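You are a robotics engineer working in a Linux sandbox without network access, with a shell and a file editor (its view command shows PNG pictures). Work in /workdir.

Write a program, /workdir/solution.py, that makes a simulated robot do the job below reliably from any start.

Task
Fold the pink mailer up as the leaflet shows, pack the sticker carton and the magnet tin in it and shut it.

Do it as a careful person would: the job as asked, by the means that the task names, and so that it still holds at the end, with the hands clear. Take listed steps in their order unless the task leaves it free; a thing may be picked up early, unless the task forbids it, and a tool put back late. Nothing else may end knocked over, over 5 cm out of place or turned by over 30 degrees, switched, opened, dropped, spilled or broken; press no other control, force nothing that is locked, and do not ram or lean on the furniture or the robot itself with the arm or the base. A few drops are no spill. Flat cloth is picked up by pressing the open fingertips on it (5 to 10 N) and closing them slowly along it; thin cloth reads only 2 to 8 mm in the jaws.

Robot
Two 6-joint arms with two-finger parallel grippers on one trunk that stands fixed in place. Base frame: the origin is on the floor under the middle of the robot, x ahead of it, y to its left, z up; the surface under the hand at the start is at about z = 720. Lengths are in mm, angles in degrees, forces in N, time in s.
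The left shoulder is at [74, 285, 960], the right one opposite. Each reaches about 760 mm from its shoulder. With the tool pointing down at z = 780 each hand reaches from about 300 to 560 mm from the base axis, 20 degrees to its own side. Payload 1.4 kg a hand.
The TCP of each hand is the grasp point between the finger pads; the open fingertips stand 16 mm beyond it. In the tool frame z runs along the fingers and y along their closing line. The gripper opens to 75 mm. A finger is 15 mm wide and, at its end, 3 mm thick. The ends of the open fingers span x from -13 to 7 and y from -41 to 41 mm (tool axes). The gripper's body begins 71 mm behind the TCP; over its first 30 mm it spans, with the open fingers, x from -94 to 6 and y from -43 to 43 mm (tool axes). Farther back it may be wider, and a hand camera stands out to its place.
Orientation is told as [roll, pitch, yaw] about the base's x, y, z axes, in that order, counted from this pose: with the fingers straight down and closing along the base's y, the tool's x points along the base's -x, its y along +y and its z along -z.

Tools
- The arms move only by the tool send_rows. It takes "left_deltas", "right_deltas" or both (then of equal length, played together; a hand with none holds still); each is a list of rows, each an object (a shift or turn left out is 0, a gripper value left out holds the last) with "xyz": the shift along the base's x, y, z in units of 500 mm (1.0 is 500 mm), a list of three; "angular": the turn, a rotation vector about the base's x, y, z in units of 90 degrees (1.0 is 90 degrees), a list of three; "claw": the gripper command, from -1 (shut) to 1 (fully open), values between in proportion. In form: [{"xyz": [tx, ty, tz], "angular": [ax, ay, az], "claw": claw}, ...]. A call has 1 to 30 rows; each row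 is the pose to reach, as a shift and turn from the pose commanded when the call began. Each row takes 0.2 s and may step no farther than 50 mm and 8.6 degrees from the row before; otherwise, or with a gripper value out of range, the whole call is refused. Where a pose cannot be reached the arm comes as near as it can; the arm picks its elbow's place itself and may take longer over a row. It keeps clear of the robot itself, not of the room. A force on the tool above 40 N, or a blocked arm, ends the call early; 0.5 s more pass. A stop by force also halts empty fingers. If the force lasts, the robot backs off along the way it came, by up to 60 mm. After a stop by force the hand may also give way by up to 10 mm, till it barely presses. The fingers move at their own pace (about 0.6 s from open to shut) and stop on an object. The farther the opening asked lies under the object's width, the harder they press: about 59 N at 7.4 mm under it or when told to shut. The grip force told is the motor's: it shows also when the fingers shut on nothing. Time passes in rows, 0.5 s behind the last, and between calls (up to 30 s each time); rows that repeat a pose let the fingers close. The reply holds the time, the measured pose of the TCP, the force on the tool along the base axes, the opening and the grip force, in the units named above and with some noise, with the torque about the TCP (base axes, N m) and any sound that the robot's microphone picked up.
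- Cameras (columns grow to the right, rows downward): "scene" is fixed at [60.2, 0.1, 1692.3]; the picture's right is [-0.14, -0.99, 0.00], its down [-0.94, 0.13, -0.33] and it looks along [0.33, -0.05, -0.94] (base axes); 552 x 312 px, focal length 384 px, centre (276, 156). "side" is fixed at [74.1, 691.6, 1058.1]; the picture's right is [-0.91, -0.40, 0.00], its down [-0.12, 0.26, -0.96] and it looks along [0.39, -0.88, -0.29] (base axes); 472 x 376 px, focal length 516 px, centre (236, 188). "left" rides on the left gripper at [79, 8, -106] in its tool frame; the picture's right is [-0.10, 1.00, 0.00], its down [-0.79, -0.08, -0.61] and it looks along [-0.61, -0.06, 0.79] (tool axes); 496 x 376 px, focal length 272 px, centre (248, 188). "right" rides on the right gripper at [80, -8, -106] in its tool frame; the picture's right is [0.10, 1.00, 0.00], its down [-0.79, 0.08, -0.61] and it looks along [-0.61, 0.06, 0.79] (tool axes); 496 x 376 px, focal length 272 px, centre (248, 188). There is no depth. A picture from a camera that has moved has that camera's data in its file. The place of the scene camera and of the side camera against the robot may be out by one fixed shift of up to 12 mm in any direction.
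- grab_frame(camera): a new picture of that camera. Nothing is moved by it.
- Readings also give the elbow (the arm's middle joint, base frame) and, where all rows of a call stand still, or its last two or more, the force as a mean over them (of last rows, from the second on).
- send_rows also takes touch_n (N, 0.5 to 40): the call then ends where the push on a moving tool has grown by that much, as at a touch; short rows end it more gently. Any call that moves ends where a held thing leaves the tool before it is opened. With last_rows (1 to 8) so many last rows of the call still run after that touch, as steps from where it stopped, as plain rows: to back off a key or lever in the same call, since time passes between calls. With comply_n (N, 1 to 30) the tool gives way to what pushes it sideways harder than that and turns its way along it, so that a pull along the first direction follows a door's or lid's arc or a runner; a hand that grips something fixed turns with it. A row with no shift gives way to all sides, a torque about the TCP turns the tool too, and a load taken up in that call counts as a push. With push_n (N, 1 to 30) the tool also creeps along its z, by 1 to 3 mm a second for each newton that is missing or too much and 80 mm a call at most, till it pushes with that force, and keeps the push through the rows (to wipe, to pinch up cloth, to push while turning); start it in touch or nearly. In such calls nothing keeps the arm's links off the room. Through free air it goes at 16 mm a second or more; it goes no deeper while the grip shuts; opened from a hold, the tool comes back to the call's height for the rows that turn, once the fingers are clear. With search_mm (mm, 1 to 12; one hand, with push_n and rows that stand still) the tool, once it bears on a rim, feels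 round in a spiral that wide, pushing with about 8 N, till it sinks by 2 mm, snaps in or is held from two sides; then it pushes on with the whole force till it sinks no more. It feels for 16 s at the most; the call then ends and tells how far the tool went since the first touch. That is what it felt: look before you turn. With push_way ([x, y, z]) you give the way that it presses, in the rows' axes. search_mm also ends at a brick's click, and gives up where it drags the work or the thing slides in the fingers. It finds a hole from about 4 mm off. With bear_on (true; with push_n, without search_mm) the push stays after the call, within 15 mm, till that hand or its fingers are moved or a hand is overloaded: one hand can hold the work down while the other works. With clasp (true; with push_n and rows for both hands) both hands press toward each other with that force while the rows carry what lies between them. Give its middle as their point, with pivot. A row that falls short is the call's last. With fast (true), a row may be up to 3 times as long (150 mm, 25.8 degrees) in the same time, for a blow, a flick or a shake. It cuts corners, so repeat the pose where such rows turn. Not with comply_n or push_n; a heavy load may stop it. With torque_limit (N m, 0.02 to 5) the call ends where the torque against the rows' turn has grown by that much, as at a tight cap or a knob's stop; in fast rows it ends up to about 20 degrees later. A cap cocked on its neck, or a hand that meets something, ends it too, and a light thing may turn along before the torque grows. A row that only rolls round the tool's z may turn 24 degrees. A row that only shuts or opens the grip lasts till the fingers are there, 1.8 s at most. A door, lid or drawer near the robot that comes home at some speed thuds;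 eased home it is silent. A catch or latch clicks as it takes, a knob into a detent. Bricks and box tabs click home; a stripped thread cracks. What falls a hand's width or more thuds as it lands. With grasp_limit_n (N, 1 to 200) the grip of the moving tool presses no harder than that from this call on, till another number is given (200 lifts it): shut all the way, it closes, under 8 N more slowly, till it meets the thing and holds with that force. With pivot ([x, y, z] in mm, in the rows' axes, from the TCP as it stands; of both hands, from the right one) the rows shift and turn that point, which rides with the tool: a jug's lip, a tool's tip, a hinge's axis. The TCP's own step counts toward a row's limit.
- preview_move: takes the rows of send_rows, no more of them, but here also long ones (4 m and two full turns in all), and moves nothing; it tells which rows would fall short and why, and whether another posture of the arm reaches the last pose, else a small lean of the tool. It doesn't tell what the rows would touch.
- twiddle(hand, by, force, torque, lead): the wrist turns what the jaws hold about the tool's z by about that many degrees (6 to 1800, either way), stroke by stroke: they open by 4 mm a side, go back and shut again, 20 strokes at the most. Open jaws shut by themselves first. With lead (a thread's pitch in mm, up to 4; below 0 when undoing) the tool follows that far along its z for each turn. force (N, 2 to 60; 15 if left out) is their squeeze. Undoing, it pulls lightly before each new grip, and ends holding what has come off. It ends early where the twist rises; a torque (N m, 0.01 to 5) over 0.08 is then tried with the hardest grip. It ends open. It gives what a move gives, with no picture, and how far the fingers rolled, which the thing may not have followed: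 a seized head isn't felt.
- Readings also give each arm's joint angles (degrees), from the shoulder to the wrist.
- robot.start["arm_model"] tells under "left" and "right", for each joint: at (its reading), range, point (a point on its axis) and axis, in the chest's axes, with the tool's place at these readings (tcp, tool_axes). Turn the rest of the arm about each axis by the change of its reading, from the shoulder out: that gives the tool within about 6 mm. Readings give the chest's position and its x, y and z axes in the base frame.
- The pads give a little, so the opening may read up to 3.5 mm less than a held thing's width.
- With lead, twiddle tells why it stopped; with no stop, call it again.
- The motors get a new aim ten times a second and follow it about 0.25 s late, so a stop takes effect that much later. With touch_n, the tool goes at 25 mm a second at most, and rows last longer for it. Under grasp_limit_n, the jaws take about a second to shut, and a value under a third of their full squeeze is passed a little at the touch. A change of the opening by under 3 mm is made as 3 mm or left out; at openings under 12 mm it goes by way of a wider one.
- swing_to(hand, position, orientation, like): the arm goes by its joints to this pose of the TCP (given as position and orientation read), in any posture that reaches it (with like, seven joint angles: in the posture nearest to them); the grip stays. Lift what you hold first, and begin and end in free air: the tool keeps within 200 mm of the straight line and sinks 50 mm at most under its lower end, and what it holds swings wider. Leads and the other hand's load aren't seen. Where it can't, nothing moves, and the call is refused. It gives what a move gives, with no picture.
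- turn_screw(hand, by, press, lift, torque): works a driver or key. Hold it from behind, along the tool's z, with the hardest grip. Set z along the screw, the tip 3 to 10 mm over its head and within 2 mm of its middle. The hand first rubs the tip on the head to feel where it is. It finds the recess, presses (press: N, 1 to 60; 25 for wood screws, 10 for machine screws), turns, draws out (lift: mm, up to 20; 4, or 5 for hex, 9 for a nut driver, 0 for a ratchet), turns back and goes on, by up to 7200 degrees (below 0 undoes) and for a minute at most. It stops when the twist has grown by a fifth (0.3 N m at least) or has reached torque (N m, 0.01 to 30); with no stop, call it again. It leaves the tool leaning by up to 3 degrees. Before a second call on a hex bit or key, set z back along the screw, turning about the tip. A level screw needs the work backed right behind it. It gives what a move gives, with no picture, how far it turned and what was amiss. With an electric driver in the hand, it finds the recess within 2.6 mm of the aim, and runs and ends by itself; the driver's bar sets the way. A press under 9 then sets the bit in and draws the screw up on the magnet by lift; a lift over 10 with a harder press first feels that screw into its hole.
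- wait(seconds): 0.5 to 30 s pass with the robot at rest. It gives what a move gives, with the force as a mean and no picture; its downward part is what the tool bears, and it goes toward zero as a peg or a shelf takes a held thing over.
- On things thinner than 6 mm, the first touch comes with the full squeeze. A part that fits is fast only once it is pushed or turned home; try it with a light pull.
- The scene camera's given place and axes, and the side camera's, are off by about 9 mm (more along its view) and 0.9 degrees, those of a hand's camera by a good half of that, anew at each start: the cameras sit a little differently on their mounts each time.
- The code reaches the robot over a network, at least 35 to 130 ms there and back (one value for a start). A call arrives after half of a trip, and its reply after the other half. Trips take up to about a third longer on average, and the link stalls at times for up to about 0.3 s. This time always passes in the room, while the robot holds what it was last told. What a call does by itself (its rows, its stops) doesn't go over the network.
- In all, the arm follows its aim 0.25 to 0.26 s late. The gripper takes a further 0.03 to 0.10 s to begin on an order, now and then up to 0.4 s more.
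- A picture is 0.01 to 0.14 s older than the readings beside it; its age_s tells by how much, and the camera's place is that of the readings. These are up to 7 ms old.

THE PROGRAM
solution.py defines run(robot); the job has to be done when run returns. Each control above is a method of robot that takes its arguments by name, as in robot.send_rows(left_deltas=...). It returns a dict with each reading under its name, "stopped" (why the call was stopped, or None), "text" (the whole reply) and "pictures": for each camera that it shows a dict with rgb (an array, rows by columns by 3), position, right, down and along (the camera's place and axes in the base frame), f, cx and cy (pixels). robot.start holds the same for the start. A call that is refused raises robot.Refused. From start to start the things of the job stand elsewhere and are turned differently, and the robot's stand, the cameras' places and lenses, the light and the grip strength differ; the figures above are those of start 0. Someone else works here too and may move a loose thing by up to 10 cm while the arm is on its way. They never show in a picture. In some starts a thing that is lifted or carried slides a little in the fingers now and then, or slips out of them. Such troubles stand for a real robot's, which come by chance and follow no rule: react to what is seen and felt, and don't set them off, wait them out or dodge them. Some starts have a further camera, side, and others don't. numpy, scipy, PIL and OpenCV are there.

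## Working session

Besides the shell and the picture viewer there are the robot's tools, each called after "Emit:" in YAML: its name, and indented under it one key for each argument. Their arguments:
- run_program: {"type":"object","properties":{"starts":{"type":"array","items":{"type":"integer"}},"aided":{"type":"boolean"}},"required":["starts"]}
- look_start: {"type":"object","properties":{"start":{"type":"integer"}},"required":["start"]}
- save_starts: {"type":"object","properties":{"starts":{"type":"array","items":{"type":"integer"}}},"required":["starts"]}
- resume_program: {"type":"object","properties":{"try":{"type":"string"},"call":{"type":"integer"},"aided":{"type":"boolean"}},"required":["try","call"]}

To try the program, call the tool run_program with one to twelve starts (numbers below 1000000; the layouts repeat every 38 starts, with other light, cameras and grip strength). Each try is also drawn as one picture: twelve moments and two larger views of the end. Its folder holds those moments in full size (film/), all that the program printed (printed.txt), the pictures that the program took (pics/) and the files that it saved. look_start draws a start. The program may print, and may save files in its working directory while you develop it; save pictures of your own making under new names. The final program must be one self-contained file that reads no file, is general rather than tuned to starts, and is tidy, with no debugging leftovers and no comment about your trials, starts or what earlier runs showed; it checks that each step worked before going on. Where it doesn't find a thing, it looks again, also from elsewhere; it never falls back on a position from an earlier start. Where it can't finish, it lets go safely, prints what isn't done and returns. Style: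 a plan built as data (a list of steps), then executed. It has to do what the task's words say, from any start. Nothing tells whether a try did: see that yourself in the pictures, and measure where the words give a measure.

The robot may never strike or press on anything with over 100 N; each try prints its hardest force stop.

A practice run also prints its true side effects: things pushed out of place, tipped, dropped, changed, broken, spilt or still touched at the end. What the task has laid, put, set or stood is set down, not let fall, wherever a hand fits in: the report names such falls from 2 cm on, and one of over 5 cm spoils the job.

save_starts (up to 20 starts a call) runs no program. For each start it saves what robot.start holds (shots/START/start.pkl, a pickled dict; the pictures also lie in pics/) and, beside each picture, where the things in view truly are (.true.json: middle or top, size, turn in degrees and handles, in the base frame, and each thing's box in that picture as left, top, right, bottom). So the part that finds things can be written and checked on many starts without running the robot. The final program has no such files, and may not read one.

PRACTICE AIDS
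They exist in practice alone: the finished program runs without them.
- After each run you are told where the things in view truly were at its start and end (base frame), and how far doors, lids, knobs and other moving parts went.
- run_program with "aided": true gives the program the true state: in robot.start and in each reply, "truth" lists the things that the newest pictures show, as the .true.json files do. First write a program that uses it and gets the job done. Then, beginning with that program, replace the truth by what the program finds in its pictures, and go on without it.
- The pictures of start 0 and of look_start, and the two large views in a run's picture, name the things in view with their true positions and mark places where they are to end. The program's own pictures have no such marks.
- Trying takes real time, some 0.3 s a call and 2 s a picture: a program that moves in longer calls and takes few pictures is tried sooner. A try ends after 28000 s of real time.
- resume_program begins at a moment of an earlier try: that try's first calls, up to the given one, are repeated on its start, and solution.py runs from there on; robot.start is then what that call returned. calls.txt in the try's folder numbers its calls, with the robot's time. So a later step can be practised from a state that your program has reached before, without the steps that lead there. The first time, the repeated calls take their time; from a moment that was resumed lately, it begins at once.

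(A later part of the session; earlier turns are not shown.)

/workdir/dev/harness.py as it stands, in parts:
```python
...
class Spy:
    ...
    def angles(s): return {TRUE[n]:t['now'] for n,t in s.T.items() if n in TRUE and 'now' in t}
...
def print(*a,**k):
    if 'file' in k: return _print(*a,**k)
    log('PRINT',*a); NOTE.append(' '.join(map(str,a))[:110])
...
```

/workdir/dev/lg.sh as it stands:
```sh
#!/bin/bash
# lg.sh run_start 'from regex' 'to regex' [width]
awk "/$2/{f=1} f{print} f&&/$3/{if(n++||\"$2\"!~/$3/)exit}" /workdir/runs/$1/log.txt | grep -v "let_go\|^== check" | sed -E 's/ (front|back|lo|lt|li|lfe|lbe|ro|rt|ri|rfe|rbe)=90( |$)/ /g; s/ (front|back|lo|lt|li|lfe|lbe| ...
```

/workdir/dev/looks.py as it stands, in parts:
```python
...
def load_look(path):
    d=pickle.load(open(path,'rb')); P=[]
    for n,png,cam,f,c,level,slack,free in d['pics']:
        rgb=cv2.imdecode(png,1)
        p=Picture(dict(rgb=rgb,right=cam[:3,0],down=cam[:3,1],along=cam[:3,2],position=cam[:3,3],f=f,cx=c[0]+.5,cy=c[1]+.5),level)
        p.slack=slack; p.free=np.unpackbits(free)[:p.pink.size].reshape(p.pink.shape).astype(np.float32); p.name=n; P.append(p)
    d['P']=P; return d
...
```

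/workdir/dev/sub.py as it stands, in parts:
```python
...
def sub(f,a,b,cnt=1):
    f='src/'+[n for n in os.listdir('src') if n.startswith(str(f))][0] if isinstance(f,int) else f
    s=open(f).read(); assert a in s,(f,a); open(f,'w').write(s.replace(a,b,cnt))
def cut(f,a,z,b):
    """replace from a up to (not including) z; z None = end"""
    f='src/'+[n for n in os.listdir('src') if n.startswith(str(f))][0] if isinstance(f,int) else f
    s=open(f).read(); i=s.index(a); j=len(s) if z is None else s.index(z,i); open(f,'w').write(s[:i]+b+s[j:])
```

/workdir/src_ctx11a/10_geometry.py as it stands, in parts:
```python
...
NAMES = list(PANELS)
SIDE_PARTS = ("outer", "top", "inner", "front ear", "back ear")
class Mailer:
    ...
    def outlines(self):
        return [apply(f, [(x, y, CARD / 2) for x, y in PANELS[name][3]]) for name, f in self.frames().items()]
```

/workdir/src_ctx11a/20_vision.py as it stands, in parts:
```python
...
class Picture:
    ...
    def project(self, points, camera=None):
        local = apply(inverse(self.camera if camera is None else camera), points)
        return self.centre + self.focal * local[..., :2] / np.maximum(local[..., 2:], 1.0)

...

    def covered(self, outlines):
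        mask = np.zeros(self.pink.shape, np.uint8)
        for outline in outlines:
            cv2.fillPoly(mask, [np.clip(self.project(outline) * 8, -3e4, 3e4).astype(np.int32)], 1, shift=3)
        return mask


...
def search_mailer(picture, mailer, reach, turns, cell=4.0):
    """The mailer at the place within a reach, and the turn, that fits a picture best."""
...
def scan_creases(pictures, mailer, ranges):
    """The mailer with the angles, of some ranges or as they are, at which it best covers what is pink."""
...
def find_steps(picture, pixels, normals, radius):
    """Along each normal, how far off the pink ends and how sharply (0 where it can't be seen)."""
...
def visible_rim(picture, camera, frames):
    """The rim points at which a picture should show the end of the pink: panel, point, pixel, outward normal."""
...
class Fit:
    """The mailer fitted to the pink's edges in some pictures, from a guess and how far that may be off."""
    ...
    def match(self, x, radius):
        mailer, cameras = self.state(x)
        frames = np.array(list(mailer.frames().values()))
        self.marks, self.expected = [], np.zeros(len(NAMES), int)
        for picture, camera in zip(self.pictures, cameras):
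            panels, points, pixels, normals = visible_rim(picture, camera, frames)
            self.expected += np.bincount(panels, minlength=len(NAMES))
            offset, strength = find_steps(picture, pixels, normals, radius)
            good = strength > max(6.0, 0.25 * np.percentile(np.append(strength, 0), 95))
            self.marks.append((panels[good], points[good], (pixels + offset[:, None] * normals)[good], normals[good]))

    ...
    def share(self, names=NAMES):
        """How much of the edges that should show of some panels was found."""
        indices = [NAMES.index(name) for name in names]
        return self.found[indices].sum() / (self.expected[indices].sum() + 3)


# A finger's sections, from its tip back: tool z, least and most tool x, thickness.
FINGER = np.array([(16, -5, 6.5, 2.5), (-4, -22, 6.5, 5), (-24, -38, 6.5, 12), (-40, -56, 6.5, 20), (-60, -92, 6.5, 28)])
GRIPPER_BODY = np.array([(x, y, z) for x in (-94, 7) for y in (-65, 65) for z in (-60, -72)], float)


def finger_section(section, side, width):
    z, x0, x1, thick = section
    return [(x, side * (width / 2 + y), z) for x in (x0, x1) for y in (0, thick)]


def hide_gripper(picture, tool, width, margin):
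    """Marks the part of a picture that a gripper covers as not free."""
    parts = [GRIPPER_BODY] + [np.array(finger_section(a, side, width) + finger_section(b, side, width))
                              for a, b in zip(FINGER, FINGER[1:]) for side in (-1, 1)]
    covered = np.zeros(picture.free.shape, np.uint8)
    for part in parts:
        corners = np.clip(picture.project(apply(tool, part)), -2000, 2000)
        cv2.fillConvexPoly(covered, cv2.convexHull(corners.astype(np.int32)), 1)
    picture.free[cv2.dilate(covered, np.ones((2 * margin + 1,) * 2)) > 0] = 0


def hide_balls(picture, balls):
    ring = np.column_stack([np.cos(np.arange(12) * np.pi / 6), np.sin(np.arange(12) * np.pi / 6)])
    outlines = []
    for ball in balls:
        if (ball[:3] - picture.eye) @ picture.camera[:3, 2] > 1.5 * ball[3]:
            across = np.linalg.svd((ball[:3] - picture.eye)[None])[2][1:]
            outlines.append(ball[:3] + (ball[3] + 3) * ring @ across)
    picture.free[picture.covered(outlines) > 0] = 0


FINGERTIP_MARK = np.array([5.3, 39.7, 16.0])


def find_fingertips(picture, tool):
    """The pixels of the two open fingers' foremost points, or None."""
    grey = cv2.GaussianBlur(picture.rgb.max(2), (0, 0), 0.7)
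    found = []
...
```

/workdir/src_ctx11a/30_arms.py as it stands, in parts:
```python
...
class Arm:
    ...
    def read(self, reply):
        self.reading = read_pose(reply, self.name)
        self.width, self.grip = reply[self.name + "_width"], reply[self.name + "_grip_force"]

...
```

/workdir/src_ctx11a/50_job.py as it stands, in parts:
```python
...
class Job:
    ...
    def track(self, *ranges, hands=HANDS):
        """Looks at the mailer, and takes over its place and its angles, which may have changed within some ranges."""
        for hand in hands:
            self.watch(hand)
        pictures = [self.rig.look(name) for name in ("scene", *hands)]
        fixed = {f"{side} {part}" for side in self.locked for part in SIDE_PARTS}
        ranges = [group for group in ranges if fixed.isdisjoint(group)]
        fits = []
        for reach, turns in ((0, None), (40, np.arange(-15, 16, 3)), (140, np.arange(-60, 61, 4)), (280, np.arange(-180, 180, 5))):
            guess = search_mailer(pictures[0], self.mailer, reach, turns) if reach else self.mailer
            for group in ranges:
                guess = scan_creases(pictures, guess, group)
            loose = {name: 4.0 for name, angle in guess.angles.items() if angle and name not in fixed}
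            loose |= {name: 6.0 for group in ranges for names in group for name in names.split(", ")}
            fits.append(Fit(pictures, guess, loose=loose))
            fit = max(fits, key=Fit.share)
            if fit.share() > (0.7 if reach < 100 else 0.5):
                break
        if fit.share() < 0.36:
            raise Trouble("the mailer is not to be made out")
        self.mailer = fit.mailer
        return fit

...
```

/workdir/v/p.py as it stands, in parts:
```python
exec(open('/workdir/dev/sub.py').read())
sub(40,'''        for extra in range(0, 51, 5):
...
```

```bash
cd /workdir; dev/lg.sh 068_start28 '#### pack the carton try 1' '#### pack the tin' 150 | head -120
```

```text
#### pack the carton try 1
[585] LOOK 0.73 n 589 1s (415,0,-104) err(2,0,0) lid=-30 tuck=56 lw=92 rw=94
591 pick_up l(-381,-67,30.0) w75 F(0,0,-1) | Cx=373
593 pick_up l(-382,-70,3.2) w75 F(0,0,-1)
595 pick_up l(-381,-72,2.4) w0 F(0,0,0)
PRINT Trying to pack the carton: the carton is not firmly in the fingers
#### pack the carton try 2
[608] LOOK 0.71 n 584 1s (415,0,-103) err(2,0,1) lid=-30 tuck=55 lw=92 rw=94
618 pick_up l(-361,-135,30.3) w74 F(0,0,-2)
620 pick_up l(-361,-137,2.0) w74 F(0,0,-1)
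623 pick_up l(-360,-139,3.0) w47.6 g6 F(0,0,2) | Cy=381
624 carry l(-359,-140,83.2) w47.6 g6 F(0,0,3) | Cx=370 Cz=809
[625] stopped: stopped in row 7 (left hand): the held thing left the tool
628 send r(398,-34,209.0) w75 F(0,0,1) | Cx=394 Cy=297 Cz=728
628 carry l(-222,-53,89.0) w0 F(0,0,0)
PRINT Trying to pack the carton: the carton is not firmly in the fingers
#### pack the carton try 3
[641] LOOK 0.73 n 601 1s (416,0,-103) err(3,0,1) lid=-29 tuck=55 lw=92 rw=94
650 pick_up l(-285,-94,30.9) w75 F(0,1,-2)
652 pick_up l(-284,-96,0.9) w75 F(0,0,-1)
655 pick_up l(-281,-95,4.9) w47.6 g8 F(0,0,1) | Cy=293
656 carry l(-281,-96,84.5) w47.6 g8 F(0,-1,3) | Cx=391 Cz=808
657 carry l(-20,3,89.1) w47.6 g7 F(0,0,1) | Cx=425 Cy=17 Cz=812
658 carry l(-20,5,8.4) w47.6 g8 F(0,0,-2) | Cz=732
659 carry l(-20,4,7.7) w57 F(0,1,-2)
660 carry l(-22,2,89.6) w57 F(0,0,2)
[665] LOOK 0.71 n 584 1s (416,-1,-103) err(3,-1,1) lid=-28 tuck=54 lw=92 rw=94
STEP 12 @580 pack the carton: ok x3 (416,-1,-103) err(3,-1,1) lid=-28 tuck=54 lw=92 rw=94 Trying to pack the carton: the carton is not firmly in the f
#### pack the tin try 1
```

```bash
cd /workdir; ls runs/068_start28 | grep -v "^ck_\|^look_"; cat runs/068_start28/printed.txt; for s in 20 27 12; do echo "== $s"; dev/lg.sh 068_start$s '#### pack the carton try 1' 'STEP 13' 120 | grep -v "LOOK\|^STEP"; done
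```

```text
calls.txt
film
film.png
log.txt
pics
printed.txt
solution.py
5@217 fold the right ears in: ok x2 
12@580 pack the carton: ok x3 Trying to pack the carton: the carton is not firmly in the fingers; Trying to pack the carton: the carton is not firmly in the fingers
end 14 (411,-9,-115) err(-1,1,1) front=89 back=91 lid=84[92] tuck=85 lo=90 lt=90 li=90 lfe=90 lbe=90 lw=95 ro=90 rt=90 ri=90 rfe=90 rbe=90 rw=93 real 1579s
== 20
#### pack the carton try 1
642 pick_up l(-378,-72,31.7) w75 F(0,0,-2) | Cx=480 Cy=323
644 pick_up l(-380,-76,2.4) w75 F(0,1,-2)
647 pick_up l(-379,-76,3.4) w0 F(0,0,0)
PRINT Trying to pack the carton: the carton is not firmly in the fingers
#### pack the carton try 2
669 pick_up l(-326,-19,31.3) w75 F(0,0,-2)
671 pick_up l(-327,-20,2.4) w75 F(0,1,-2)
674 pick_up l(-326,-22,2.0) w47.5 g8 F(0,0,1)
675 carry l(-325,-25,81.9) w47.5 g8 F(0,0,2) | Cx=476 Cz=808
676 carry l(-19,3,90.3) w47.5 g8 F(0,0,0) | Cx=431 Cy=18 Cz=816
677 settle l(-21,5,90.3) w47.5 g8 F(0,0,-1) | Cx=433 Cy=20
678 settle l(-22,4,88.8) w47.5 g8 F(0,0,-1) | Cz=814
679 carry l(-22,4,6.3) w47.5 g8 F(0,1,-2) | Cz=732
680 carry l(-22,4,4.6) w57 F(0,0,-1)
681 carry l(-24,1,87.8) w57 F(0,0,2)
#### pack the tin try 1
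708 pick_up r(424,54,31.8) w75 F(0,0,-2)
710 pick_up r(425,53,1.0) w75 F(0,0,-1)
713 pick_up r(426,51,4.2) w52.1 g7 F(0,0,1)
[714] stopped: stopped in row 6 (right hand): the held thing left the tool
717 send l(-339,-210,210.0) w75 F(0,0,0) | Tx=376 Ty=-424
717 carry r(426,51,79.2) w0 F(0,0,0)
PRINT Trying to pack the tin: the tin is not firmly in the fingers
#### pack the tin try 2
742 pick_up r(425,61,30.0) w75 F(0,0,-1)
744 pick_up r(424,57,2.7) w75 F(0,0,-1)
747 pick_up r(427,60,4.1) w52.1 g7 F(0,0,0)
748 carry r(427,57,82.4) w52.1 g7 F(0,0,2) | Tx=373 Tz=807
749 carry r(37,1,90.0) w52.1 g6 F(0,0,0) | Tx=407 Ty=-32 Tz=813
751 settle r(39,2,88.5) w52.1 g7 F(0,0,-1) | Ty=-34
752 carry r(38,3,8.6) w52.1 g7 F(0,1,-3) | Tx=410 Tz=732
753 carry r(38,4,7.3) w64 F(0,0,-2) | x=415
754 carry r(42,2,87.7) w64 F(0,0,2)
== 27
#### pack the carton try 1
603 pick_up l(-381,-62,29.4) w75 F(0,0,0) | Cx=492 Cy=347
604 pick_up l(-382,-61,3.6) w75 F(0,0,-1)
605 pick_up l(-382,-62,2.0) w0 F(0,0,1)
PRINT Trying to pack the carton: the carton is not firmly in the fingers
#### pack the carton try 2
624 pick_up l(-354,-2,29.8) w74 F(0,0,-1)
627 pick_up l(-357,-2,2.6) w74 F(0,0,-1)
630 pick_up l(-356,-5,2.0) w47.2 g12 F(0,-1,3)
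631 carry l(-354,-6,81.8) w47.2 g12 F(0,-1,3) | Cz=808
632 carry l(-20,2,88.0) w47.2 g12 F(0,0,1) | Cx=424 Cy=21 Cz=815
634 carry l(-21,5,5.9) w47.2 g12 F(0,0,0) | Cx=427 Cz=733
635 carry l(-21,5,6.1) w58 F(0,0,0) | Cz=731
636 carry l(-23,4,90.0) w58 F(0,-1,2)
#### pack the tin try 1
657 pick_up r(372,100,30.1) w75 F(0,0,-1)
659 pick_up r(374,100,2.7) w75 F(0,0,-1)
661 pick_up r(374,100,2.7) w51.8 g7 F(0,0,0) | Ty=-384
662 carry r(374,97,79.8) w51.8 g7 F(0,0,3) | Tx=427 Tz=805
663 carry r(37,1,88.8) w51.8 g7 F(0,0,0) | Tx=405 Ty=-31 Tz=812
665 carry r(37,2,7.4) w51.8 g7 F(0,0,-2) | Ty=-33 Tz=732
666 carry r(37,2,7.3) w64 F(0,0,-1)
667 carry r(40,2,89.4) w64 F(0,0,2)
== 12
#### pack the carton try 1
589 pick_up l(-375,-65,31.5) w75 F(0,0,-2) | Cx=419 Cy=323
590 settle l(-374,-68,28.4) w75 F(0,1,-2) | Cx=413 Cy=305
591 pick_up l(-374,-68,2.7) w75 F(0,1,-3)
594 pick_up l(-374,-67,3.9) w1 F(0,0,-1)
PRINT Trying to pack the carton: the carton is not firmly in the fingers
#### pack the carton try 2
619 pick_up l(-290,-73,31.3) w75 F(0,1,-3)
621 pick_up l(-289,-76,2.2) w75 F(0,1,-3)
624 pick_up l(-289,-76,3.3) w47.0 g11 F(0,0,0)
625 carry l(-288,-79,82.4) w47.0 g11 F(0,0,2) | Cx=409 Cz=807
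626 carry l(-21,2,89.0) w47.0 g12 F(0,0,1) | Cx=428 Cy=24 Cz=812
627 settle l(-20,4,90.0) w47.0 g12 F(0,0,0) | Cx=430
628 carry l(-21,7,8.3) w47.0 g11 F(0,1,-2) | Cx=433 Cz=732
629 carry l(-21,7,7.4) w58 F(0,0,-1)
630 carry l(-23,4,90.2) w58 F(0,0,1)
#### pack the tin try 1
651 pick_up r(493,127,33.7) w75 F(0,0,-2)
653 pick_up r(495,127,2.3) w75 F(0,0,-2)
656 pick_up r(495,123,2.4) w52.6 g6 F(0,0,0)
657 carry r(493,121,79.5) w52.6 g7 F(0,0,2) | Tx=428 Tz=805
658 carry r(37,1,90.7) w52.6 g7 F(0,0,-1) | Tx=404 Ty=-27 Tz=816
660 carry r(37,3,6.7) w52.6 g6 F(0,0,-2) | Tx=407 Tz=732
661 carry r(37,3,6.3) w64 F(0,0,-2) | Ty=-29
662 carry r(41,2,89.1) w64 F(0,0,1)
```

```bash
cd /workdir; for s in 11 18 28; do echo "== $s"; dev/lg.sh 068_start$s '#### fold the right ears in try 1' 'STEP 5' 150 ; done
```

```text
== 11
#### fold the right ears in try 1
195 reach r(40,-58,40.9) w36 F(0,0,-1)
197 grip r(40,-57,39.4) w2.7 g54 F(0,0,-1)
198 take_front r(-5,85,40.8) w2.7 g54 F(0,0,0) | back=81 x=409 y=-1 yaw=-90
199 settle r(39,-55,38.7) w2.7 g54 F(0,0,-1) | front=92
200 settle r(41,-57,38.7) w2.7 g54 F(0,0,0) | x=406 y=-3
201 withdraw r(41,-57,38.3) w2.7 g54 F(0,0,0)
202 grip r(41,-57,38.7) w36 F(0,0,0)
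203 withdraw r(53,-56,94.6) w36 F(0,0,0)
[208] LOOK 0.85 n 854 1s (406,-2,-90) err(0,1,0) front=91 back=81 lid=-37 tuck=12 lfe=-42 lbe=-39 rfe=-41 rbe=-39
210 reach l(-41,-15,15.3) w30 F(0,0,-1)
212 set_down l(-45,-15,0.1) w30 F(0,0,-24)
214 reach r(117,114,19.6) w0 F(-1,0,-1)
216 fold_ear r(55,43,16.7) w0 F(0,1,0) | rfe=-37 rbe=162
217 fold_ear r(140,49,16.4) w0 F(0,0,0) | rbe=84
219 reach r(116,-112,14.5) w0 F(0,0,0)
[221] stopped: stopped in row 21 (left hand): the force on the tool passed its limit at 40 N 
223 fold_ear r(115,-49,22.1) w0 F(0,0,0) | front=94 rfe=17 x=414 y=3 yaw=-86
PRINT Trying to fold the right ears in: the right hand was stopped
[236] LOOK 0.79 n 879 1s (416,9,-85) err(0,2,0) front=92 back=81 lid=-35 tuck=15 lfe=-41 lbe=-39 rfe=-2[5] rbe=84
#### fold the right ears in try 2
240 reach l(-40,-56,40.6) w36 F(0,0,0)
242 grip l(-40,-55,37.9) w2.4 g53 F(0,0,0)
243 take_front l(-36,-58,38.5) w2.4 g54 F(0,0,1) | lbe=-38 x=411 y=-1 yaw=-89
244 settle l(-39,-55,38.8) w2.4 g54 F(0,0,1) | x=409 y=-3
245 withdraw l(-40,-55,38.6) w2.4 g54 F(0,0,0)
246 grip l(-40,-55,38.6) w35 F(0,0,0)
247 withdraw l(-53,-52,92.7) w35 F(0,0,2)
[252] LOOK 0.84 n 885 1s (409,0,-90) err(0,3,-1) front=92 back=81 lid=-38 tuck=14 lfe=-42 lbe=-37 rfe=4 rbe=83
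254 reach l(-42,-14,14.5) w29 F(0,0,-1)
256 set_down l(-45,-15,0.5) w29 F(0,0,-24)
258 reach r(116,-78,14.1) w0 F(0,0,0)
260 fold_ear r(58,-36,12.4) w0 F(-1,-2,-1) | front=81 rfe=170 x=415 y=2 yaw=-85
261 fold_ear r(141,-43,11.2) w0 F(1,0,1) | rfe=89
262 withdraw r(190,-56,57.5) w0 F(0,0,1)
263 withdraw l(-46,-34,64.5) w29 F(0,0,1)
[268] LOOK 0.83 n 839 1s (414,3,-86) err(0,1,-1) front=82 back=82 lid=-38 tuck=14 lfe=-42 lbe=-37 rfe=88 rbe=83
STEP 5 @192 fold the right ears in: ok x2 (414,3,-86) err(0,1,-1) front=82 back=82 lid=-38 tuck=14 lfe=-42 lbe=-37 rfe=88 rbe=83 Trying to fold the ri
== 18
#### fold the right ears in try 1
217 reach l(-43,-56,41.5) w36 F(0,0,0)
221 grip l(-40,-56,37.0) w2.4 g59 F(0,0,0) | front=92
222 take_front l(-66,86,37.6) w2.4 g59 F(0,0,1) | back=78 y=2 yaw=-89
223 settle l(-40,-56,38.5) w2.4 g59 F(0,0,1) | x=409
224 withdraw l(-40,-56,37.9) w2.4 g58 F(0,0,0)
225 grip l(-40,-57,37.7) w36 F(0,0,1)
226 withdraw l(-54,-55,93.2) w36 F(0,0,2)
[231] LOOK 0.85 n 943 0s (410,3,-90) err(1,0,-1) front=91 back=77 lid=-32 tuck=14 lfe=-42 lbe=-27 rfe=-42 rbe=-12[-28]
233 reach l(-42,-16,13.6) w31 F(0,0,0)
235 set_down l(-46,-17,-2.2) w30 F(0,0,-23)
237 reach r(122,95,15.2) w0 F(-2,0,-1) | rbe=-52 back=83
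238 settle r(114,83,6.8) w0 F(0,0,0) | rbe=-54
239 settle r(115,90,17.9) w0 F(0,0,0) | rbe=-59
241 fold_ear r(56,48,18.1) w0 F(0,0,1) | rfe=-25 rbe=-30
242 fold_ear r(139,50,16.4) w0 F(0,0,0) | rfe=-32
244 reach r(117,-113,15.9) w0 F(-2,1,-4)
246 fold_ear r(56,-45,11.3) w0 F(0,-1,0) | rfe=171 front=86
247 fold_ear r(139,-45,13.7) w0 F(1,0,1) | rfe=87
248 withdraw r(186,-57,61.7) w0 F(1,0,1)
249 withdraw l(-43,-38,61.8) w31 F(0,0,1)
[254] LOOK 0.88 n 1002 1s (410,3,-90) err(1,0,-1) front=86 back=81 lid=-32 tuck=14 lfe=-42 lbe=-27 rfe=86 rbe=-30
#### fold the right ears in try 2
257 reach l(-44,-15,13.6) w31 F(0,0,0)
261 set_down l(-47,-18,-2.2) w31 F(0,0,-23) | back=81
263 reach r(117,106,15.1) w0 F(0,0,0)
265 fold_ear r(54,47,19.1) w0 F(0,1,1) | rbe=168 back=78
266 fold_ear r(139,50,15.1) w0 F(1,-1,0) | rbe=86
267 withdraw r(192,36,58.1) w0 F(0,0,0)
268 withdraw l(-43,-38,61.5) w31 F(0,0,1)
[273] LOOK 0.88 n 951 1s (410,4,-90) err(1,1,-1) front=86 back=78 lid=-33 tuck=14 lfe=-42 lbe=-27 rfe=86 rbe=86
STEP 5 @214 fold the right ears in: ok x2 (410,4,-90) err(1,1,-1) front=86 back=78 lid=-33 tuck=14 lfe=-42 lbe=-27 rfe=86 rbe=86 
== 28
#### fold the right ears in try 1
220 reach l(-41,-60,43.7) w36 F(0,0,-1)
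223 grip l(-40,-57,35.3) w2.5 g59 F(0,0,1)
224 take_front l(-60,87,37.7) w2.5 g59 F(0,0,1) | back=86 x=411 y=-3 yaw=-90
225 settle l(-40,-59,38.9) w2.5 g59 F(0,0,1) | x=407 y=0 tilt=2
226 withdraw l(-41,-59,38.0) w2.5 g59 F(0,0,0)
227 grip l(-41,-59,38.1) w36 F(0,0,0) | tilt=0
228 withdraw l(-54,-59,94.0) w36 F(0,0,1)
[233] LOOK 0.88 n 933 1s (407,1,-90) err(0,1,0) front=89 back=85 lid=-37 tuck=14 lfe=-41 lbe=-41 rfe=-42 rbe=-41
235 reach l(-42,-14,13.7) w30 F(0,0,-1)
237 set_down l(-43,-17,-1.7) w30 F(0,0,-23)
239 reach r(118,114,18.7) w0 F(-1,0,-1)
241 fold_ear r(57,41,14.7) w0 F(0,1,1) | back=81 rbe=162 rfe=-32
242 fold_ear r(140,47,15.2) w0 F(0,0,0) | rbe=83 rfe=-35
244 reach r(117,-113,15.1) w0 F(-2,1,-3)
246 fold_ear r(57,-47,11.5) w0 F(0,-1,0) | front=85 rfe=171
247 fold_ear r(139,-46,10.5) w0 F(3,-1,2) | rbe=70 rfe=87
248 withdraw r(187,-58,56.9) w0 F(2,-1,2)
249 withdraw l(-44,-36,63.2) w30 F(0,0,1)
[254] LOOK 0.88 n 884 1s (408,2,-90) err(1,1,0) front=85 back=81 lid=-37 tuck=13 lfe=-41 lbe=-41 rfe=87 rbe=69
#### fold the right ears in try 2
257 reach l(-42,-14,12.8) w30 F(0,0,0)
259 set_down l(-43,-16,-1.4) w30 F(0,0,-23)
261 reach r(117,80,17.6) w0 F(0,0,-1)
263 fold_ear r(54,46,18.7) w0 F(0,0,1) | rbe=171
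264 fold_ear r(140,48,15.3) w0 F(0,0,0)
265 withdraw r(192,31,55.1) w0 F(1,0,1)
266 withdraw l(-42,-36,64.2) w30 F(0,0,1)
[271] LOOK 0.88 n 903 1s (408,2,-90) err(1,1,0) front=85 back=81 lid=-37 tuck=13 lfe=-42 lbe=-41 rfe=87 
STEP 5 @217 fold the right ears in: ok x2 (408,2,-90) err(1,1,0) front=85 back=81 lid=-37 tuck=13 lfe=-42 lbe=-41 rfe=87 
```

```bash
cd /workdir; dev/lg.sh 068_start8 '#### fold and lock the right side try 1' 'STEP 7' 130
```

```text
#### fold and lock the right side try 1
284 reach l(-92,26,15.5) w26 F(0,0,-2)
285 settle l(-93,26,11.2) w26 F(0,0,-2) | tilt=3
288 hold_ear l(-92,26,12.7) w2.2 g54 F(0,0,-1) | yaw=-91 tilt=1
289 hold_ear l(-92,21,2.0) w2.2 g54 F(-1,1,-22) | lbe=86 back=85
[292] LOOK 0.72 n 307 1s (383,-2,-91) err(-5,2,1) front=85 back=85 lid=-39 tuck=11 lfe=84 lbe=83 rfe=85 rbe=82
294 reach r(228,-1,11.9) w0 F(0,0,-1)
297 set_down r(228,0,-2.0) w0 F(0,0,-3)
298 peel r(214,1,0.3) w0 F(-7,0,0)
299 peel r(212,1,16.7) w0 F(-8,0,2) | ri=7 rt=7 ro=2
300 peel r(203,2,33.3) w0 F(-7,0,0) | ri=18 rt=18 ro=0
301 peel r(194,1,43.0) w0 F(-6,0,-2) | ri=30
302 peel r(224,-2,46.7) w0 F(0,0,1) | ri=11 rt=5
[305] LOOK 0.73 n 344 0s (385,-6,-92) err(-2,-3,-1) front=86 back=84 lid=-39 tuck=17 lfe=84 lbe=83 rt=-3[5] ri=19[11] rfe=86 rbe=8
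307 reach r(235,0,10.3) w0 F(-1,0,-1)
309 slip_under r(205,0,1.0) w0 F(-1,0,-1)
310 crease_side r(177,0,60.3) w0 F(-1,0,0) | ri=23 rt=15 ro=19
311 follow r(151,0,86.7) w0 F(-2,0,0) | ro=39
312 follow r(116,0,102.8) w0 F(-2,0,-1) | ro=61 rbe=84
313 crease_side r(195,-2,33.9) w0 F(-1,1,0) | ri=12 rt=6 ro=27
314 withdraw r(230,-10,59.7) w0 F(0,0,1)
[317] LOOK 0.75 n 383 1s (394,-4,-92) err(7,-1,-1) front=85 back=84 lid=-37 tuck=18 lfe=84 lbe=83 ro=27 rt=8 ri=11 rfe=86 rbe=84
319 reach r(203,1,17.9) w0 F(-2,1,-2)
321 raise_side r(171,0,55.7) w0 F(0,0,0) | ro=30
322 follow r(140,-2,79.6) w0 F(-1,0,0) | ro=52
323 follow r(119,3,79.5) w30 F(-3,0,-1) | ri=16 rt=10 ro=70 rbe=86
324 follow r(100,2,70.3) w56 F(-2,0,-1) | rfe=89 ro=86 rbe=89
325 follow r(87,-1,60.7) w68 F(-3,0,-3) | ri=24 rt=17 
326 follow r(79,0,52.2) w68 F(-4,1,-4) | ri=30 rt=33
327 follow r(74,0,44.3) w62 F(-2,1,-3) | rt=60
328 follow r(69,1,39.5) w54 F(0,0,-1) | ri=28 rt=77
329 follow r(71,1,37.8) w48 F(0,1,-3) | ri=26 
330 follow r(71,3,30.8) w42 F(0,1,-4) | ri=38 rt=94
331 follow r(77,4,21.5) w33 F(0,0,-5) | ri=56
332 roll_inner_wall r(75,1,16.6) w33 F(0,0,-3) | ri=59
333 roll_inner_wall r(79,3,16.3) w33 F(1,0,0) | ri=62 ro=89
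334 ease l(-95,12,2.4) w2.2 g54 F(0,0,-9)
335 grip r(86,2,16.2) w8.5 g38 F(0,0,0) | ri=111 rt=69
336 seat_tabs r(87,3,16.3) w14 F(0,0,1) | ri=107
337 grip r(87,3,16.3) w9.2 g12 F(0,0,1) | ri=110
338 seat_tabs r(88,1,13.4) w9.2 g12 F(0,0,-13) | ri=105 rt=76
[339] ['heard: click, click']
339 seat_tabs r(87,0,10.4) w9.2 g13 F(0,0,-20) | ri=100 rt=81
340 withdraw r(87,3,13.6) w9.2 g12 F(0,0,-2)
341 grip r(87,2,13.0) w20 F(0,0,-1)
342 withdraw r(89,-17,73.5) w20 F(0,0,2)
343 go r(379,-91,209.4) w20 F(0,0,1) | front=88
344 withdraw l(-96,13,4.3) w2.2 g54 F(0,0,-1)
345 grip l(-94,14,4.7) w24 F(0,0,-1) | lbe=84 back=87
346 withdraw l(-93,-11,76.7) w24 F(0,0,1)
[351] LOOK 0.71 n 641 1s (387,-3,-91) err(0,1,0) front=88 back=87 lid=-39 tuck=18 lfe=84 lbe=83 ro=75[90] rt=63[81] ri=61[99] rfe=
[356] LOOK 0.79 n 710 1s (388,-2,-91) err(1,2,0) front=88 back=87 lid=-39 tuck=13 lfe=84 lbe=83 ro=89 rt=59[81] ri=56[99] rfe=91 
#### fold and lock the right side try 2
359 reach l(-94,21,6.3) w27 F(0,0,-1)
361 hold_ear l(-92,26,7.8) w2.2 g54 F(0,0,-1) | lid=-40 x=389 y=-5
362 hold_ear l(-91,22,0.6) w2.2 g54 F(-1,0,-20) | lbe=86 back=89 yaw=-93
[365] LOOK 0.65 n 283 1s (388,-6,-92) err(-2,-1,1) front=88 back=88 lid=-38 tuck=3[14] lfe=84 lbe=83 ro=89 rt=59[81] ri=54[99] rfe
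367 reach r(88,-3,16.3) w32 F(0,0,0)
369 ease l(-95,22,2.7) w2.2 g54 F(0,0,-8)
370 grip r(88,1,14.4) w8.9 g37 F(0,0,0)
371 seat_tabs r(89,-1,13.5) w14 F(0,0,2)
372 grip r(88,-1,14.0) w8.9 g32 F(0,0,2)
373 seat_tabs r(89,-2,12.0) w8.9 g32 F(0,0,-12)
374 seat_tabs r(89,-2,10.2) w8.9 g32 F(0,0,-20)
375 seat_tabs r(89,-6,5.7) w8.9 g33 F(1,0,-24)
376 seat_tabs r(88,-2,12.6) w13 F(1,0,3) | ri=98
377 grip r(88,-1,12.7) w8.9 g34 F(1,0,3)
378 seat_tabs r(88,-2,10.6) w8.9 g34 F(0,0,-11)
379 seat_tabs r(88,-4,9.1) w8.9 g34 F(1,0,-19)
380 seat_tabs r(89,-7,4.8) w8.9 g35 F(1,0,-23)
381 seat_tabs r(88,-1,13.8) w13 F(1,0,2)
382 grip r(88,0,13.8) w9.2 g14 F(1,0,2)
383 seat_tabs r(89,-1,11.7) w9.2 g14 F(0,0,-12)
384 seat_tabs r(89,-2,10.1) w9.2 g14 F(0,0,-20) | rt=82
385 seat_tabs r(89,-5,-0.4) w9.2 g14 F(1,-1,-20)
386 withdraw r(87,-1,3.3) w8.9 g13 F(0,0,-1)
387 grip r(88,-2,3.3) w20 F(0,0,-2)
388 withdraw r(91,-19,63.2) w20 F(0,0,2)
389 go r(380,-82,209.2) w20 F(0,0,0) | lid=-41
390 withdraw l(-93,23,5.6) w2.2 g54 F(0,1,-2) | y=-7
391 grip l(-92,23,5.5) w24 F(0,0,-2) | lbe=84 x=391
392 withdraw l(-93,-2,77.2) w24 F(0,0,0)
[397] LOOK 0.75 n 727 1s (392,-7,-92) err(1,1,0) front=88 back=89 lid=-41 tuck=-3[14] lfe=84 lbe=83 rt=45[83] ri=45[97] 
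399 reach r(85,0,75.2) w0 F(0,0,-1)
401 set_down r(84,-4,57.6) w0 F(0,0,-20) | ri=91 
402 withdraw r(88,-12,99.1) w0 F(-1,-1,2)
[407] LOOK 0.80 n 775 1s (392,-7,-92) err(1,1,0) front=88 back=89 lid=-41 tuck=7[14] lfe=84 lbe=83 
STEP 7 @282 fold and lock the right side: ok x2 (392,-7,-92) err(1,1,0) front=88 back=89 lid=-41 tuck=7[14] lfe=84 lbe=83 
```

```bash
cd /workdir; cat dev/trk1.py; cat dev/off.py; cat dev/sub.py; ls /tmp/trk | head; ls runs | tail -40 | tr '\n' ' '; ls runs/06[5-8]*/look_*.pkl | wc -l
```

```text
# caches stage-1 fits for saved looks
import glob,os,multiprocessing as mp
exec(open('/workdir/dev/looks.py').read())
os.makedirs('/tmp/trk',exist_ok=True)
def leaflet_of(f):
    for c in sorted(glob.glob(os.path.dirname(f)+'/ck_*.pkl'))[1:]:
        return pickle.load(open(c,'rb'))[4].leaflet
def one(f):
    d=load_look(f)
    if not d['ranges']: return None
    if '067_start20' in f and int(f[-8:-4])>750 or '067_start19' in f and int(f[-8:-4])>730: return None
    fixed={f"{s} {p}" for s in d['locked'] for p in SIDE_PARTS}
    ranges=[g for g in d['ranges'] if fixed.isdisjoint(g)]
    loose={n:4.0 for n,a in d['got'].angles.items() if a and n not in fixed}
    fit=Fit(d['P'],d['got'],loose=loose)
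    return dict(f=f,ranges=ranges,fixed=fixed,cams=fit.cameras,M=fit.mailer,leaflet=leaflet_of(f),share=fit.share())
if __name__=='__main__':
    fs=sorted(glob.glob('runs/06[7-9]_*/look_*.pkl')+glob.glob('runs/0[7-9]*/look_*.pkl'))
    with mp.Pool(2) as p: R=[r for r in p.map(one,fs,8) if r]
    pickle.dump(R,open('/tmp/trk/stage1.pkl','wb')); print(len(R),np.percentile([r['share'] for r in R],[0,1,5,50]).round(2).tolist())
import glob,sys,types,pickle
src=''.join(open(f).read() for f in sorted(glob.glob('/workdir/src/*.py')))
m=types.ModuleType('<run_path>'); exec(src,m.__dict__); sys.modules['<run_path>']=m; globals().update({k:v for k,v in m.__dict__.items() if not k.startswith('__')})
np.set_printoptions(suppress=True,linewidth=200,precision=1)
def load(p): return pickle.load(open('/workdir/runs/'+p,'rb'))[1]
def hand_pts(w,start=20):
    P=[]
    for z in np.arange(16-start,-61,-6.):
        x0,x1,t=[np.interp(-z,-FINGER[:,0],FINGER[:,k]) for k in (1,2,3)]
        for x in np.linspace(x0,x1,max(2,int((x1-x0)/10))):
            for s in (-1,1): P+=[(x,s*(w/2+t),z,0),(x,s*w/2,z,0)]
    for z in (-62,-71):
        for x in np.linspace(-94,6,9): P+=[(x,s*y,z,0) for s in(-1,1) for y in (0,20,43)]
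    return np.vstack([P,HAND_BALLS])
def fine_card(mailer,skip=()):
    g=np.array([(x,y,CARD/2) for x in np.arange(-216,217,5.) for y in np.arange(-114,280,5.)]); p=panel_at(g[:,:2]).astype(int)-1
    g=np.vstack([g,RIM_POINT+CARD/2*UP]); p=np.concatenate([p,RIM_PANEL]); k=(p>=0)&~np.isin(p,[NAMES.index(n) for n in skip])
    return placed(np.array(list(mailer.frames().values())),p[k],g[k]),p[k]
from scipy.spatial import cKDTree
class Card:
    def __init__(s,mailer,skip=()): pts,s.p=fine_card(mailer,skip); s.t=cKDTree(pts)
    def gap(s,pose,w,start=20):
        h=hand_pts(w,start); P=apply(pose,h[:,:3]); d,i=s.t.query(P); d=d-h[:,3]-1.3; k=d.argmin(); tb=(P[:,2]-h[:,3]).min()-TABLE_Z
        return (d[k],NAMES[s.p[i[k]]]) if d[k]<tb else (tb,'table')
def box_tool(place,s,tip,lean,pitch,roll=0):
    t=np.tan(np.radians([lean,pitch])); r=np.radians(roll)
    return place@tool_at(np.array(tip)*(s,1,1),(-s*t[0],t[1],-1),np.array([s*np.sin(r),-np.cos(r),0]))
import os; os.chdir('/workdir')
def sub(f,a,b,cnt=1):
    f='src/'+[n for n in os.listdir('src') if n.startswith(str(f))][0] if isinstance(f,int) else f
    s=open(f).read(); assert a in s,(f,a); open(f,'w').write(s.replace(a,b,cnt))
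def cut(f,a,z,b):
    """replace from a up to (not including) z; z None = end"""
    f='src/'+[n for n in os.listdir('src') if n.startswith(str(f))][0] if isinstance(f,int) else f
    s=open(f).read(); i=s.index(a); j=len(s) if z is None else s.index(z,i); open(f,'w').write(s[:i]+b+s[j:])
scan.pkl
stage1.pkl
052_start19 053_start19 054_start19 055_start19 056_start19 057_start19 058_start19 059_start19 060_start19 061_start19 062_start19 063_start19 064_start19 065_start1 065_start10 065_start19 066_start1 066_start10 066_start19 066_start5 067_start1 067_start10 067_start14 067_start19 067_start20 067_start28 067_start33 067_start5 068_start0 068_start11 068_start12 068_start18 068_start19 068_start20 068_start27 068_start28 068_start31 068_start36 068_start6 068_start8 929
```

```bash
cd /workdir; cat src/40_calibrate.py; cat > /tmp/e1.py <<'EOF'
exec(open('/workdir/dev/sub.py').read())
sub(20,'''    def covered(self, outlines):
        mask = np.zeros(self.pink.shape, np.uint8)
        for outline in outlines:
            cv2.fillPoly(mask, [np.clip(self.project(outline) * 8, -3e4, 3e4).astype(np.int32)], 1, shift=3)
''','''    def covered(self, outlines, camera=None):
        mask = np.zeros(self.pink.shape, np.uint8)
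        for outline in outlines:
            cv2.fillPoly(mask, [np.clip(self.project(outline, camera) * 8, -3e4, 3e4).astype(np.int32)], 1, shift=3)
''')
sub(20,'''        self.marks, self.expected = [], np.zeros(len(NAMES), int)
''','''        self.marks, self.bars, self.expected = [], [], np.zeros(len(NAMES), int)
''')
sub(20,'''            good = strength > max(6.0, 0.25 * np.percentile(np.append(strength, 0), 95))
''','''            self.bars.append(max(6.0, 0.25 * np.percentile(np.append(strength, 0), 95)))
            good = strength > self.bars[-1]
''')
sub(20,'''        return self.found[indices].sum() / (self.expected[indices].sum() + 3)
''','''        return self.found[indices].sum() / (self.expected[indices].sum() + 3)

    def rescan(self, ranges, before):
        """The mailer with the angles at which its edges show best: as fitted, as before, or anywhere in a lone flap's range."""
        def score(mailer, names):
            frames, total = np.array(list(mailer.frames().values())), 0.0
            for picture, camera, bar, evidence in zip(self.pictures, self.cameras, self.bars, evidences):
                offset, strength = find_steps(picture, *visible_rim(picture, camera, frames)[2:], 3)
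                total += (2 * (strength > bar) * np.exp(-offset ** 2 / 8) - 1).sum()
                total += 0.05 * cv2.sumElems(evidence * picture.covered(mailer.outlines(), camera))[0]
            return total - 0.15 * sum(abs(mailer.angles[name] - before.angles[name]) for name in names)

        best, evidences = self.mailer, [picture.evidence() for picture in self.pictures]
        for group in ranges:
            names = ", ".join(group).split(", ")
            choices = [{}, {name: before.angles[name] for name in names}]
            if len(names) == 1:
                choices += [{names[0]: angle} for angle in np.arange(min(group[names[0]]), max(group[names[0]]) + 1, 6.0)]
            best = max(map(best.but, choices), key=partial(score, names=names))
        return best


def make_out(pictures, before, ranges, fixed):
    """The fit of a mailer that may have been moved, and whose angles may have changed within some groups of ranges."""
    def fitted(guess):
        loose = {name: 4.0 for name, angle in guess.angles.items() if angle and name not in fixed}
        return Fit(pictures, guess, loose=loose | {name: 6.0 for group in ranges for name in ", ".join(group).split(", ")})

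    ranges, fits = [group for group in ranges if fixed.isdisjoint(group)], []
    for reach, turns in ((0, None), (40, np.arange(-15, 16, 3)), (140, np.arange(-60, 61, 4)), (280, np.arange(-180, 180, 5))):
        guess = search_mailer(pictures[0], before, reach, turns) if reach else before
        for group in ranges:
            guess = scan_creases(pictures, guess, group)
        fits.append(fitted(guess))
        fit = max(fits, key=Fit.share)
        if fit.share() > (0.7 if reach < 100 else 0.5):
            break
    guess = fit.rescan(ranges, before)
    return fit if guess.angles == fit.mailer.angles else fitted(guess)
''')
cut(50,'''        fixed = {f"{side} {part}" for side in self.locked''','''        if fit.share() < 0.36''','''        fit = make_out(pictures, self.mailer, ranges, {f"{side} {part}" for side in self.locked for part in SIDE_PARTS})
''')
EOF
python3 /tmp/e1.py
cat > dev/trk3.py <<'EOF'
# re-runs make_out on saved looks, compares with truth
import glob,os,multiprocessing as mp,time
exec(open('/workdir/dev/looks.py').read())
def one(f):
    d=load_look(f)
    if not d['ranges']: return None
    if '067_start20' in f and int(f[-8:-4])>750 or '067_start19' in f and int(f[-8:-4])>730: return None
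    fixed={f"{s} {p}" for s in d['locked'] for p in SIDE_PARTS}
    t=time.process_time(); fit=make_out(d['P'],d['prior'],d['ranges'],fixed)
    names=[n for g in d['ranges'] if fixed.isdisjoint(g) for n in ', '.join(g).split(', ')]
    return dict(f=f,names=names,true=d['true'],old=d['got'].angles,new=fit.mailer.angles,prior=d['prior'].angles,t=time.process_time()-t,share=fit.share())
if __name__=='__main__':
    fs=sorted(sum((glob.glob('runs/%s*/look_*.pkl'%a) for a in sys.argv[1:]),[]))
    with mp.Pool(2) as p: R=[r for r in p.map(one,fs,4) if r]
    pickle.dump(R,open('/tmp/trk/new.pkl','wb'))
    print(len(R),'time',np.percentile([r['t'] for r in R],[50,100]))
    import collections; E=collections.defaultdict(list)
    for r in R:
        for n in r['names']:
            if n in r['true']:
                k=n.replace('left ','').replace('right ',''); eo,en=r['old'][n]-r['true'][n],r['new'][n]-r['true'][n]; E[k].append((eo,en))
                if abs(en)>10 and k not in('top','inner') and not (k=='tuck' and r['true']['lid']>60): print(r['f'][5:],n,'true %.0f prior %.0f old %.0f new %.0f'%(r['true'][n],r['prior'][n],r['old'][n],r['new'][n]))
    for k,v in E.items():
        v=np.abs(v); print(k,len(v),'>10:',(v>10).sum(0),'>20:',(v>20).sum(0),'median',np.median(v,0))
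EOF
time python3 dev/trk3.py 067 068
```

```text
< truncated: earlier output is in /tmp/bash_jobs.1000/146eada681f5/stdout >
           part = x[15 * k:15 * k + 15] * spread
            arm.offsets, arm.mount, arm.shift = part[:6], mounts[name] @ twist(part[6:12]), np.zeros(3)
            usual = shifted(PARKED[name], (30, -180 * arm.side, 0))
            arm.shift = part[12:] - (arm.as_true(usual) - usual)[:3, 3]
        return place @ twist([0, 0, x[30], x[31], x[32], 0])

    def misfit(x):
        blank = adopt(x)
        errors = [x[:30]]
        for name, reading, picture, points, pixels in views:
            camera = rig.arms[name].as_true(reading) @ rig.arms[name].mount
            errors.append((picture.project(apply(blank, points), camera) - pixels).ravel() / 1.5)
        for name, (picture, pixels) in tips.items():
            errors.append((picture.project(marks, rig.arms[name].mount) - pixels).ravel() / 0.5)
        return np.concatenate(errors)

    return adopt(least_squares(misfit, least_squares(misfit, np.zeros(33)).x, loss="soft_l1").x)


def find_blank(picture):
    fit = Fit([picture], search_mailer(picture, Mailer(on_table(400, -50, 0)), 360, np.arange(0, 360, 5), 6), radii=(5, 3, 2))
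    if fit.share() < 0.5 or fit.found.sum() < 120:
        raise Trouble("the blank is not to be seen")
    return fit.mailer


def sight_blank(picture, guess):
    """The camera's place from which the flat blank looks as in a picture, or None; it may be some degrees off."""
    picture.slack = (4.0, 20.0)
    rough = search_mailer(picture, guess, 70, np.arange(-9, 10, 3))
    fits = []
    for start, radii in ((rough, (16, 12, 8, 5, 3, 2)), (rough, (28, 20, 12, 8, 5, 3, 2)), (guess, (28, 20, 12, 8, 5, 3, 2))):
        fits.append(Fit([picture], start, (8.0, 3.0), radii=radii))
        if fits[-1].share() > 0.6:
            break
    fit = max(fits, key=Fit.share)
    return fit if fit.share() > 0.5 and fit.found.sum() > 75 else None


def pink_level(fit):
    """The pinkness halfway between the fitted blank and what lies round it."""
    picture = fit.pictures[0]
    picture.camera = fit.cameras[0]
    inside = picture.covered(fit.mailer.outlines())
    around = cv2.dilate(inside, np.ones((25, 25))) - inside
    return np.mean([np.median(picture.pinkness[mask * picture.free > 0]) for mask in (inside, around)])


def calibrate(rig, guess):
    """Looks at the flat blank from several sides with each hand, and so learns the arms and the cameras."""
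    views, tips = [], {}
    for name, arm in rig.arms.items():
        sightings = []
        for pose in viewpoints(arm, apply(guess.place, BLANK_MIDDLE)):
            rig.travel(name, [pose], FULL_WIDTH)
            picture = rig.look(name)
            hide_gripper(picture, arm.pose, arm.width, 18)
            sightings.append(find_fingertips(picture, arm.pose))
            fit = sight_blank(picture, guess)
            if fit is not None:
                points = fit.marks[0][1][np.linspace(0, len(fit.marks[0][1]) - 1, 12).astype(int)]
                views.append((name, arm.reading, picture, points,
                              picture.project(apply(fit.mailer.place, points), fit.cameras[0])))
                rig.levels[name] = pink_level(fit)
        sightings = [pixels for pixels in sightings if pixels is not None]
        if sum(view[0] == name for view in views) < 3 or not sightings:
            raise Trouble(f"the {name} camera does not make out the blank")
        tips[name] = (picture, np.median(sightings, 0))
        rig.travel(name, [PARKED[name]], FULL_WIDTH)
    picture = rig.look("scene")
    seen = find_blank(picture)
    if np.any(np.array(apart(seen.place, guess.place)) > (5, 1.5)):
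        raise Trouble("the blank was moved")
    place = fit_arms(rig, views, tips, guess.place)
    picture.slack, told = (0.9, 10.0), picture.camera
    picture.camera = place @ inverse(seen.place) @ told
    fit = Fit([picture], Mailer(place), (0.1, 0.03), radii=(5, 3, 2))
    rig.scene_fix = fit.cameras[0] @ inverse(told) @ rig.scene_fix
    rig.levels["scene"] = pink_level(fit)
    return Mailer(place)
Still running in the background as job /tmp/bash_jobs.1000/146eada681f5 (pid 11778).
```

```bash
cd /workdir; for s in 0 31; do echo "== $s"; grep -h "fold_ear\|#### fold the .* ears\|STEP [56]" runs/068_start$s/log.txt | cut -c1-170 | head -24; done; grep -h "fold_ear" runs/068_*/log.txt | grep "[lr]fe=1[5-7]" | cut -c1-130
```

```text
== 0
#### fold the right ears in try 1
  216 fold_ear r(57,42,15.2) w0 F(-0,1,1) | rbe=164 rfe=-34
  217 fold_ear r(139,48,14.9) w0 F(0,-0,0) | front=92 rbe=85 rfe=-38
  221 fold_ear r(63,-50,8.5) w0 F(-4,0,-2) | rfe=43 x=419 y=18 yaw=-80
  222 fold_ear r(139,-46,11.2) w0 F(2,-0,2) | front=94 rfe=7
STEP 5 @193 fold the right ears in: ok x1 (421,15,-79) err(1,-3,1) front=94 back=82 lid=-39 tuck=14 lfe=-42 lbe=-42 rfe=85[6] rbe=84 
#### fold the left ears in try 1
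  254 fold_ear l(-57,43,16.2) w0 F(0,1,0) | lbe=162 back=75 lfe=-36
  255 fold_ear l(-140,48,15.1) w0 F(-0,-0,0) | lbe=83 lfe=-38
  259 fold_ear l(-77,-49,3.5) w0 F(11,1,-5) | lfe=42 x=420 y=-7 yaw=-97
  260 fold_ear l(-141,-46,10.8) w0 F(-1,-0,1) | lfe=7
#### fold the left ears in try 2
  290 fold_ear l(-54,49,20.6) w0 F(-0,1,-0) | lbe=168 back=74
  291 fold_ear l(-140,48,14.2) w0 F(-0,-0,0) | lbe=89
STEP 6 @230 fold the left ears in: ok x2 (408,0,-90) err(1,-3,0) front=94 back=73 lid=-39 tuck=13 lfe=76[7] lbe=89 rfe=90[6] rbe=84 
== 31
#### fold the right ears in try 1
  238 fold_ear r(56,40,15.1) w0 F(-1,2,-1) | rfe=-31 front=81 rbe=158
  239 fold_ear r(140,48,14.0) w0 F(0,-0,0) | rfe=-33 rbe=82
  243 fold_ear r(64,-53,7.7) w0 F(-5,0,-2) | rfe=44 front=93 x=420 y=18 yaw=-80
  244 fold_ear r(140,-46,11.6) w0 F(1,-0,1) | rfe=7
STEP 5 @212 fold the right ears in: ok x1 (424,15,-80) err(3,-3,-1) front=93 back=81 lid=-33 tuck=10 lfe=-42 lbe=-34 rfe=90[7] rbe=82 
#### fold the left ears in try 1
  275 fold_ear l(-57,45,17.8) w0 F(1,2,-1) | lbe=156 front=89 lfe=-32 back=68
  276 fold_ear l(-140,48,14.5) w0 F(-0,-0,0) | lbe=82
  280 fold_ear l(-58,-40,12.8) w0 F(2,-1,-1) | front=76 lfe=172 x=417 y=-2 yaw=-93
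  281 fold_ear l(-140,-45,10.8) w0 F(-1,-0,2) | lfe=90
STEP 6 @252 fold the left ears in: ok x1 (417,-5,-94) err(1,-3,-1) front=92[75] back=68 lid=-33 tuck=9 lfe=92 lbe=81 rfe=99[7] rbe=82 
  223 fold_ear r(115,-49,22.1) w0 F(-0,0,-0) | front=94 rfe=17 x=414 y=3 yaw=-86
  260 fold_ear r(58,-36,12.4) w0 F(-1,-2,-1) | front=81 rfe=170 x=415 y=2 yaw=-85
  299 fold_ear l(-57,-48,11.8) w0 F(1,-1,-1) | front=85 lfe=170
  248 fold_ear r(56,-46,11.5) w0 F(-0,-1,0) | front=83 rfe=172
  270 fold_ear l(-56,-47,12.0) w0 F(0,-1,0) | front=80 lfe=165
  246 fold_ear r(56,-45,11.3) w0 F(-0,-1,0) | rfe=171 front=86
  288 fold_ear l(-56,-47,11.4) w0 F(0,-1,0) | front=84 lfe=170
  281 fold_ear r(57,-43,12.8) w0 F(-1,-1,-1) | rfe=172 x=410 y=4
  304 fold_ear l(-56,-47,12.2) w0 F(1,-1,-0) | lfe=172 front=84
  311 fold_ear r(57,-45,12.0) w0 F(-1,-1,-1) | rfe=168 front=83
  333 fold_ear l(-57,-49,11.7) w0 F(1,-1,-0) | lfe=168 front=82
  258 fold_ear r(55,-46,11.4) w0 F(1,-1,1) | front=82 rfe=170
  277 fold_ear r(55,-48,10.7) w0 F(0,-1,0) | rfe=172
  298 fold_ear l(-57,-47,10.7) w0 F(0,-1,-0) | lfe=172
  246 fold_ear r(57,-47,11.5) w0 F(-0,-1,0) | front=85 rfe=171
  284 fold_ear l(-57,-48,10.6) w0 F(0,-1,0) | lfe=170 front=86
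  280 fold_ear l(-58,-40,12.8) w0 F(2,-1,-1) | front=76 lfe=172 x=417 y=-2 yaw=-93
  228 fold_ear r(56,-46,12.6) w0 F(-1,-1,-0) | rfe=168 front=83
  252 fold_ear l(-55,-47,11.7) w0 F(-0,-1,1) | front=84 lfe=172
  264 fold_ear r(57,-43,11.3) w0 F(-0,-1,0) | rfe=172 front=82 x=410 y=2 yaw=-87
  287 fold_ear l(-58,-48,12.0) w0 F(1,-1,-1) | front=85 lfe=172
  237 fold_ear r(56,-47,10.8) w0 F(0,-1,0) | rfe=170 front=85
  273 fold_ear l(-56,-46,11.4) w0 F(0,-1,0) | lfe=167 front=86
```

```bash
sed -n '/^[0-9]* time/,$p' /tmp/bash_jobs.1000/146eada681f5/stdout; cat /tmp/bash_jobs.1000/146eada681f5/stderr
```

```text
477 time [ 1.8 12.9]
067_start1/look_0537.pkl right wing true 59 prior 58 old 58 new 43
068_start8/look_0696.pkl right wing true 95 prior 58 old 64 new 52
068_start8/look_0745.pkl right wing true 98 prior 58 old 58 new 63
front 40 >10: [0 0] >20: [0 0] median [0.5 0.5]
front ear 88 >10: [6 0] >20: [6 0] median [0.7 0.6]
tuck 49 >10: [2 1] >20: [1 0] median [1.5 1.4]
back 251 >10: [0 0] >20: [0 0] median [0.3 0.3]
lid 264 >10: [1 0] >20: [0 0] median [0.6 0.6]
back ear 88 >10: [6 0] >20: [3 0] median [0.4 0.4]
top 174 >10: [71 67] >20: [29 24] median [9.  8.8]
inner 174 >10: [74 68] >20: [22 18] median [9.2 8.8]
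outer 136 >10: [1 0] >20: [0 0] median [0.4 0.4]
wing 66 >10: [7 3] >20: [7 2] median [0.9 0.6]

real	10m46.582s
user	20m24.414s
sys	0m1.882s
```

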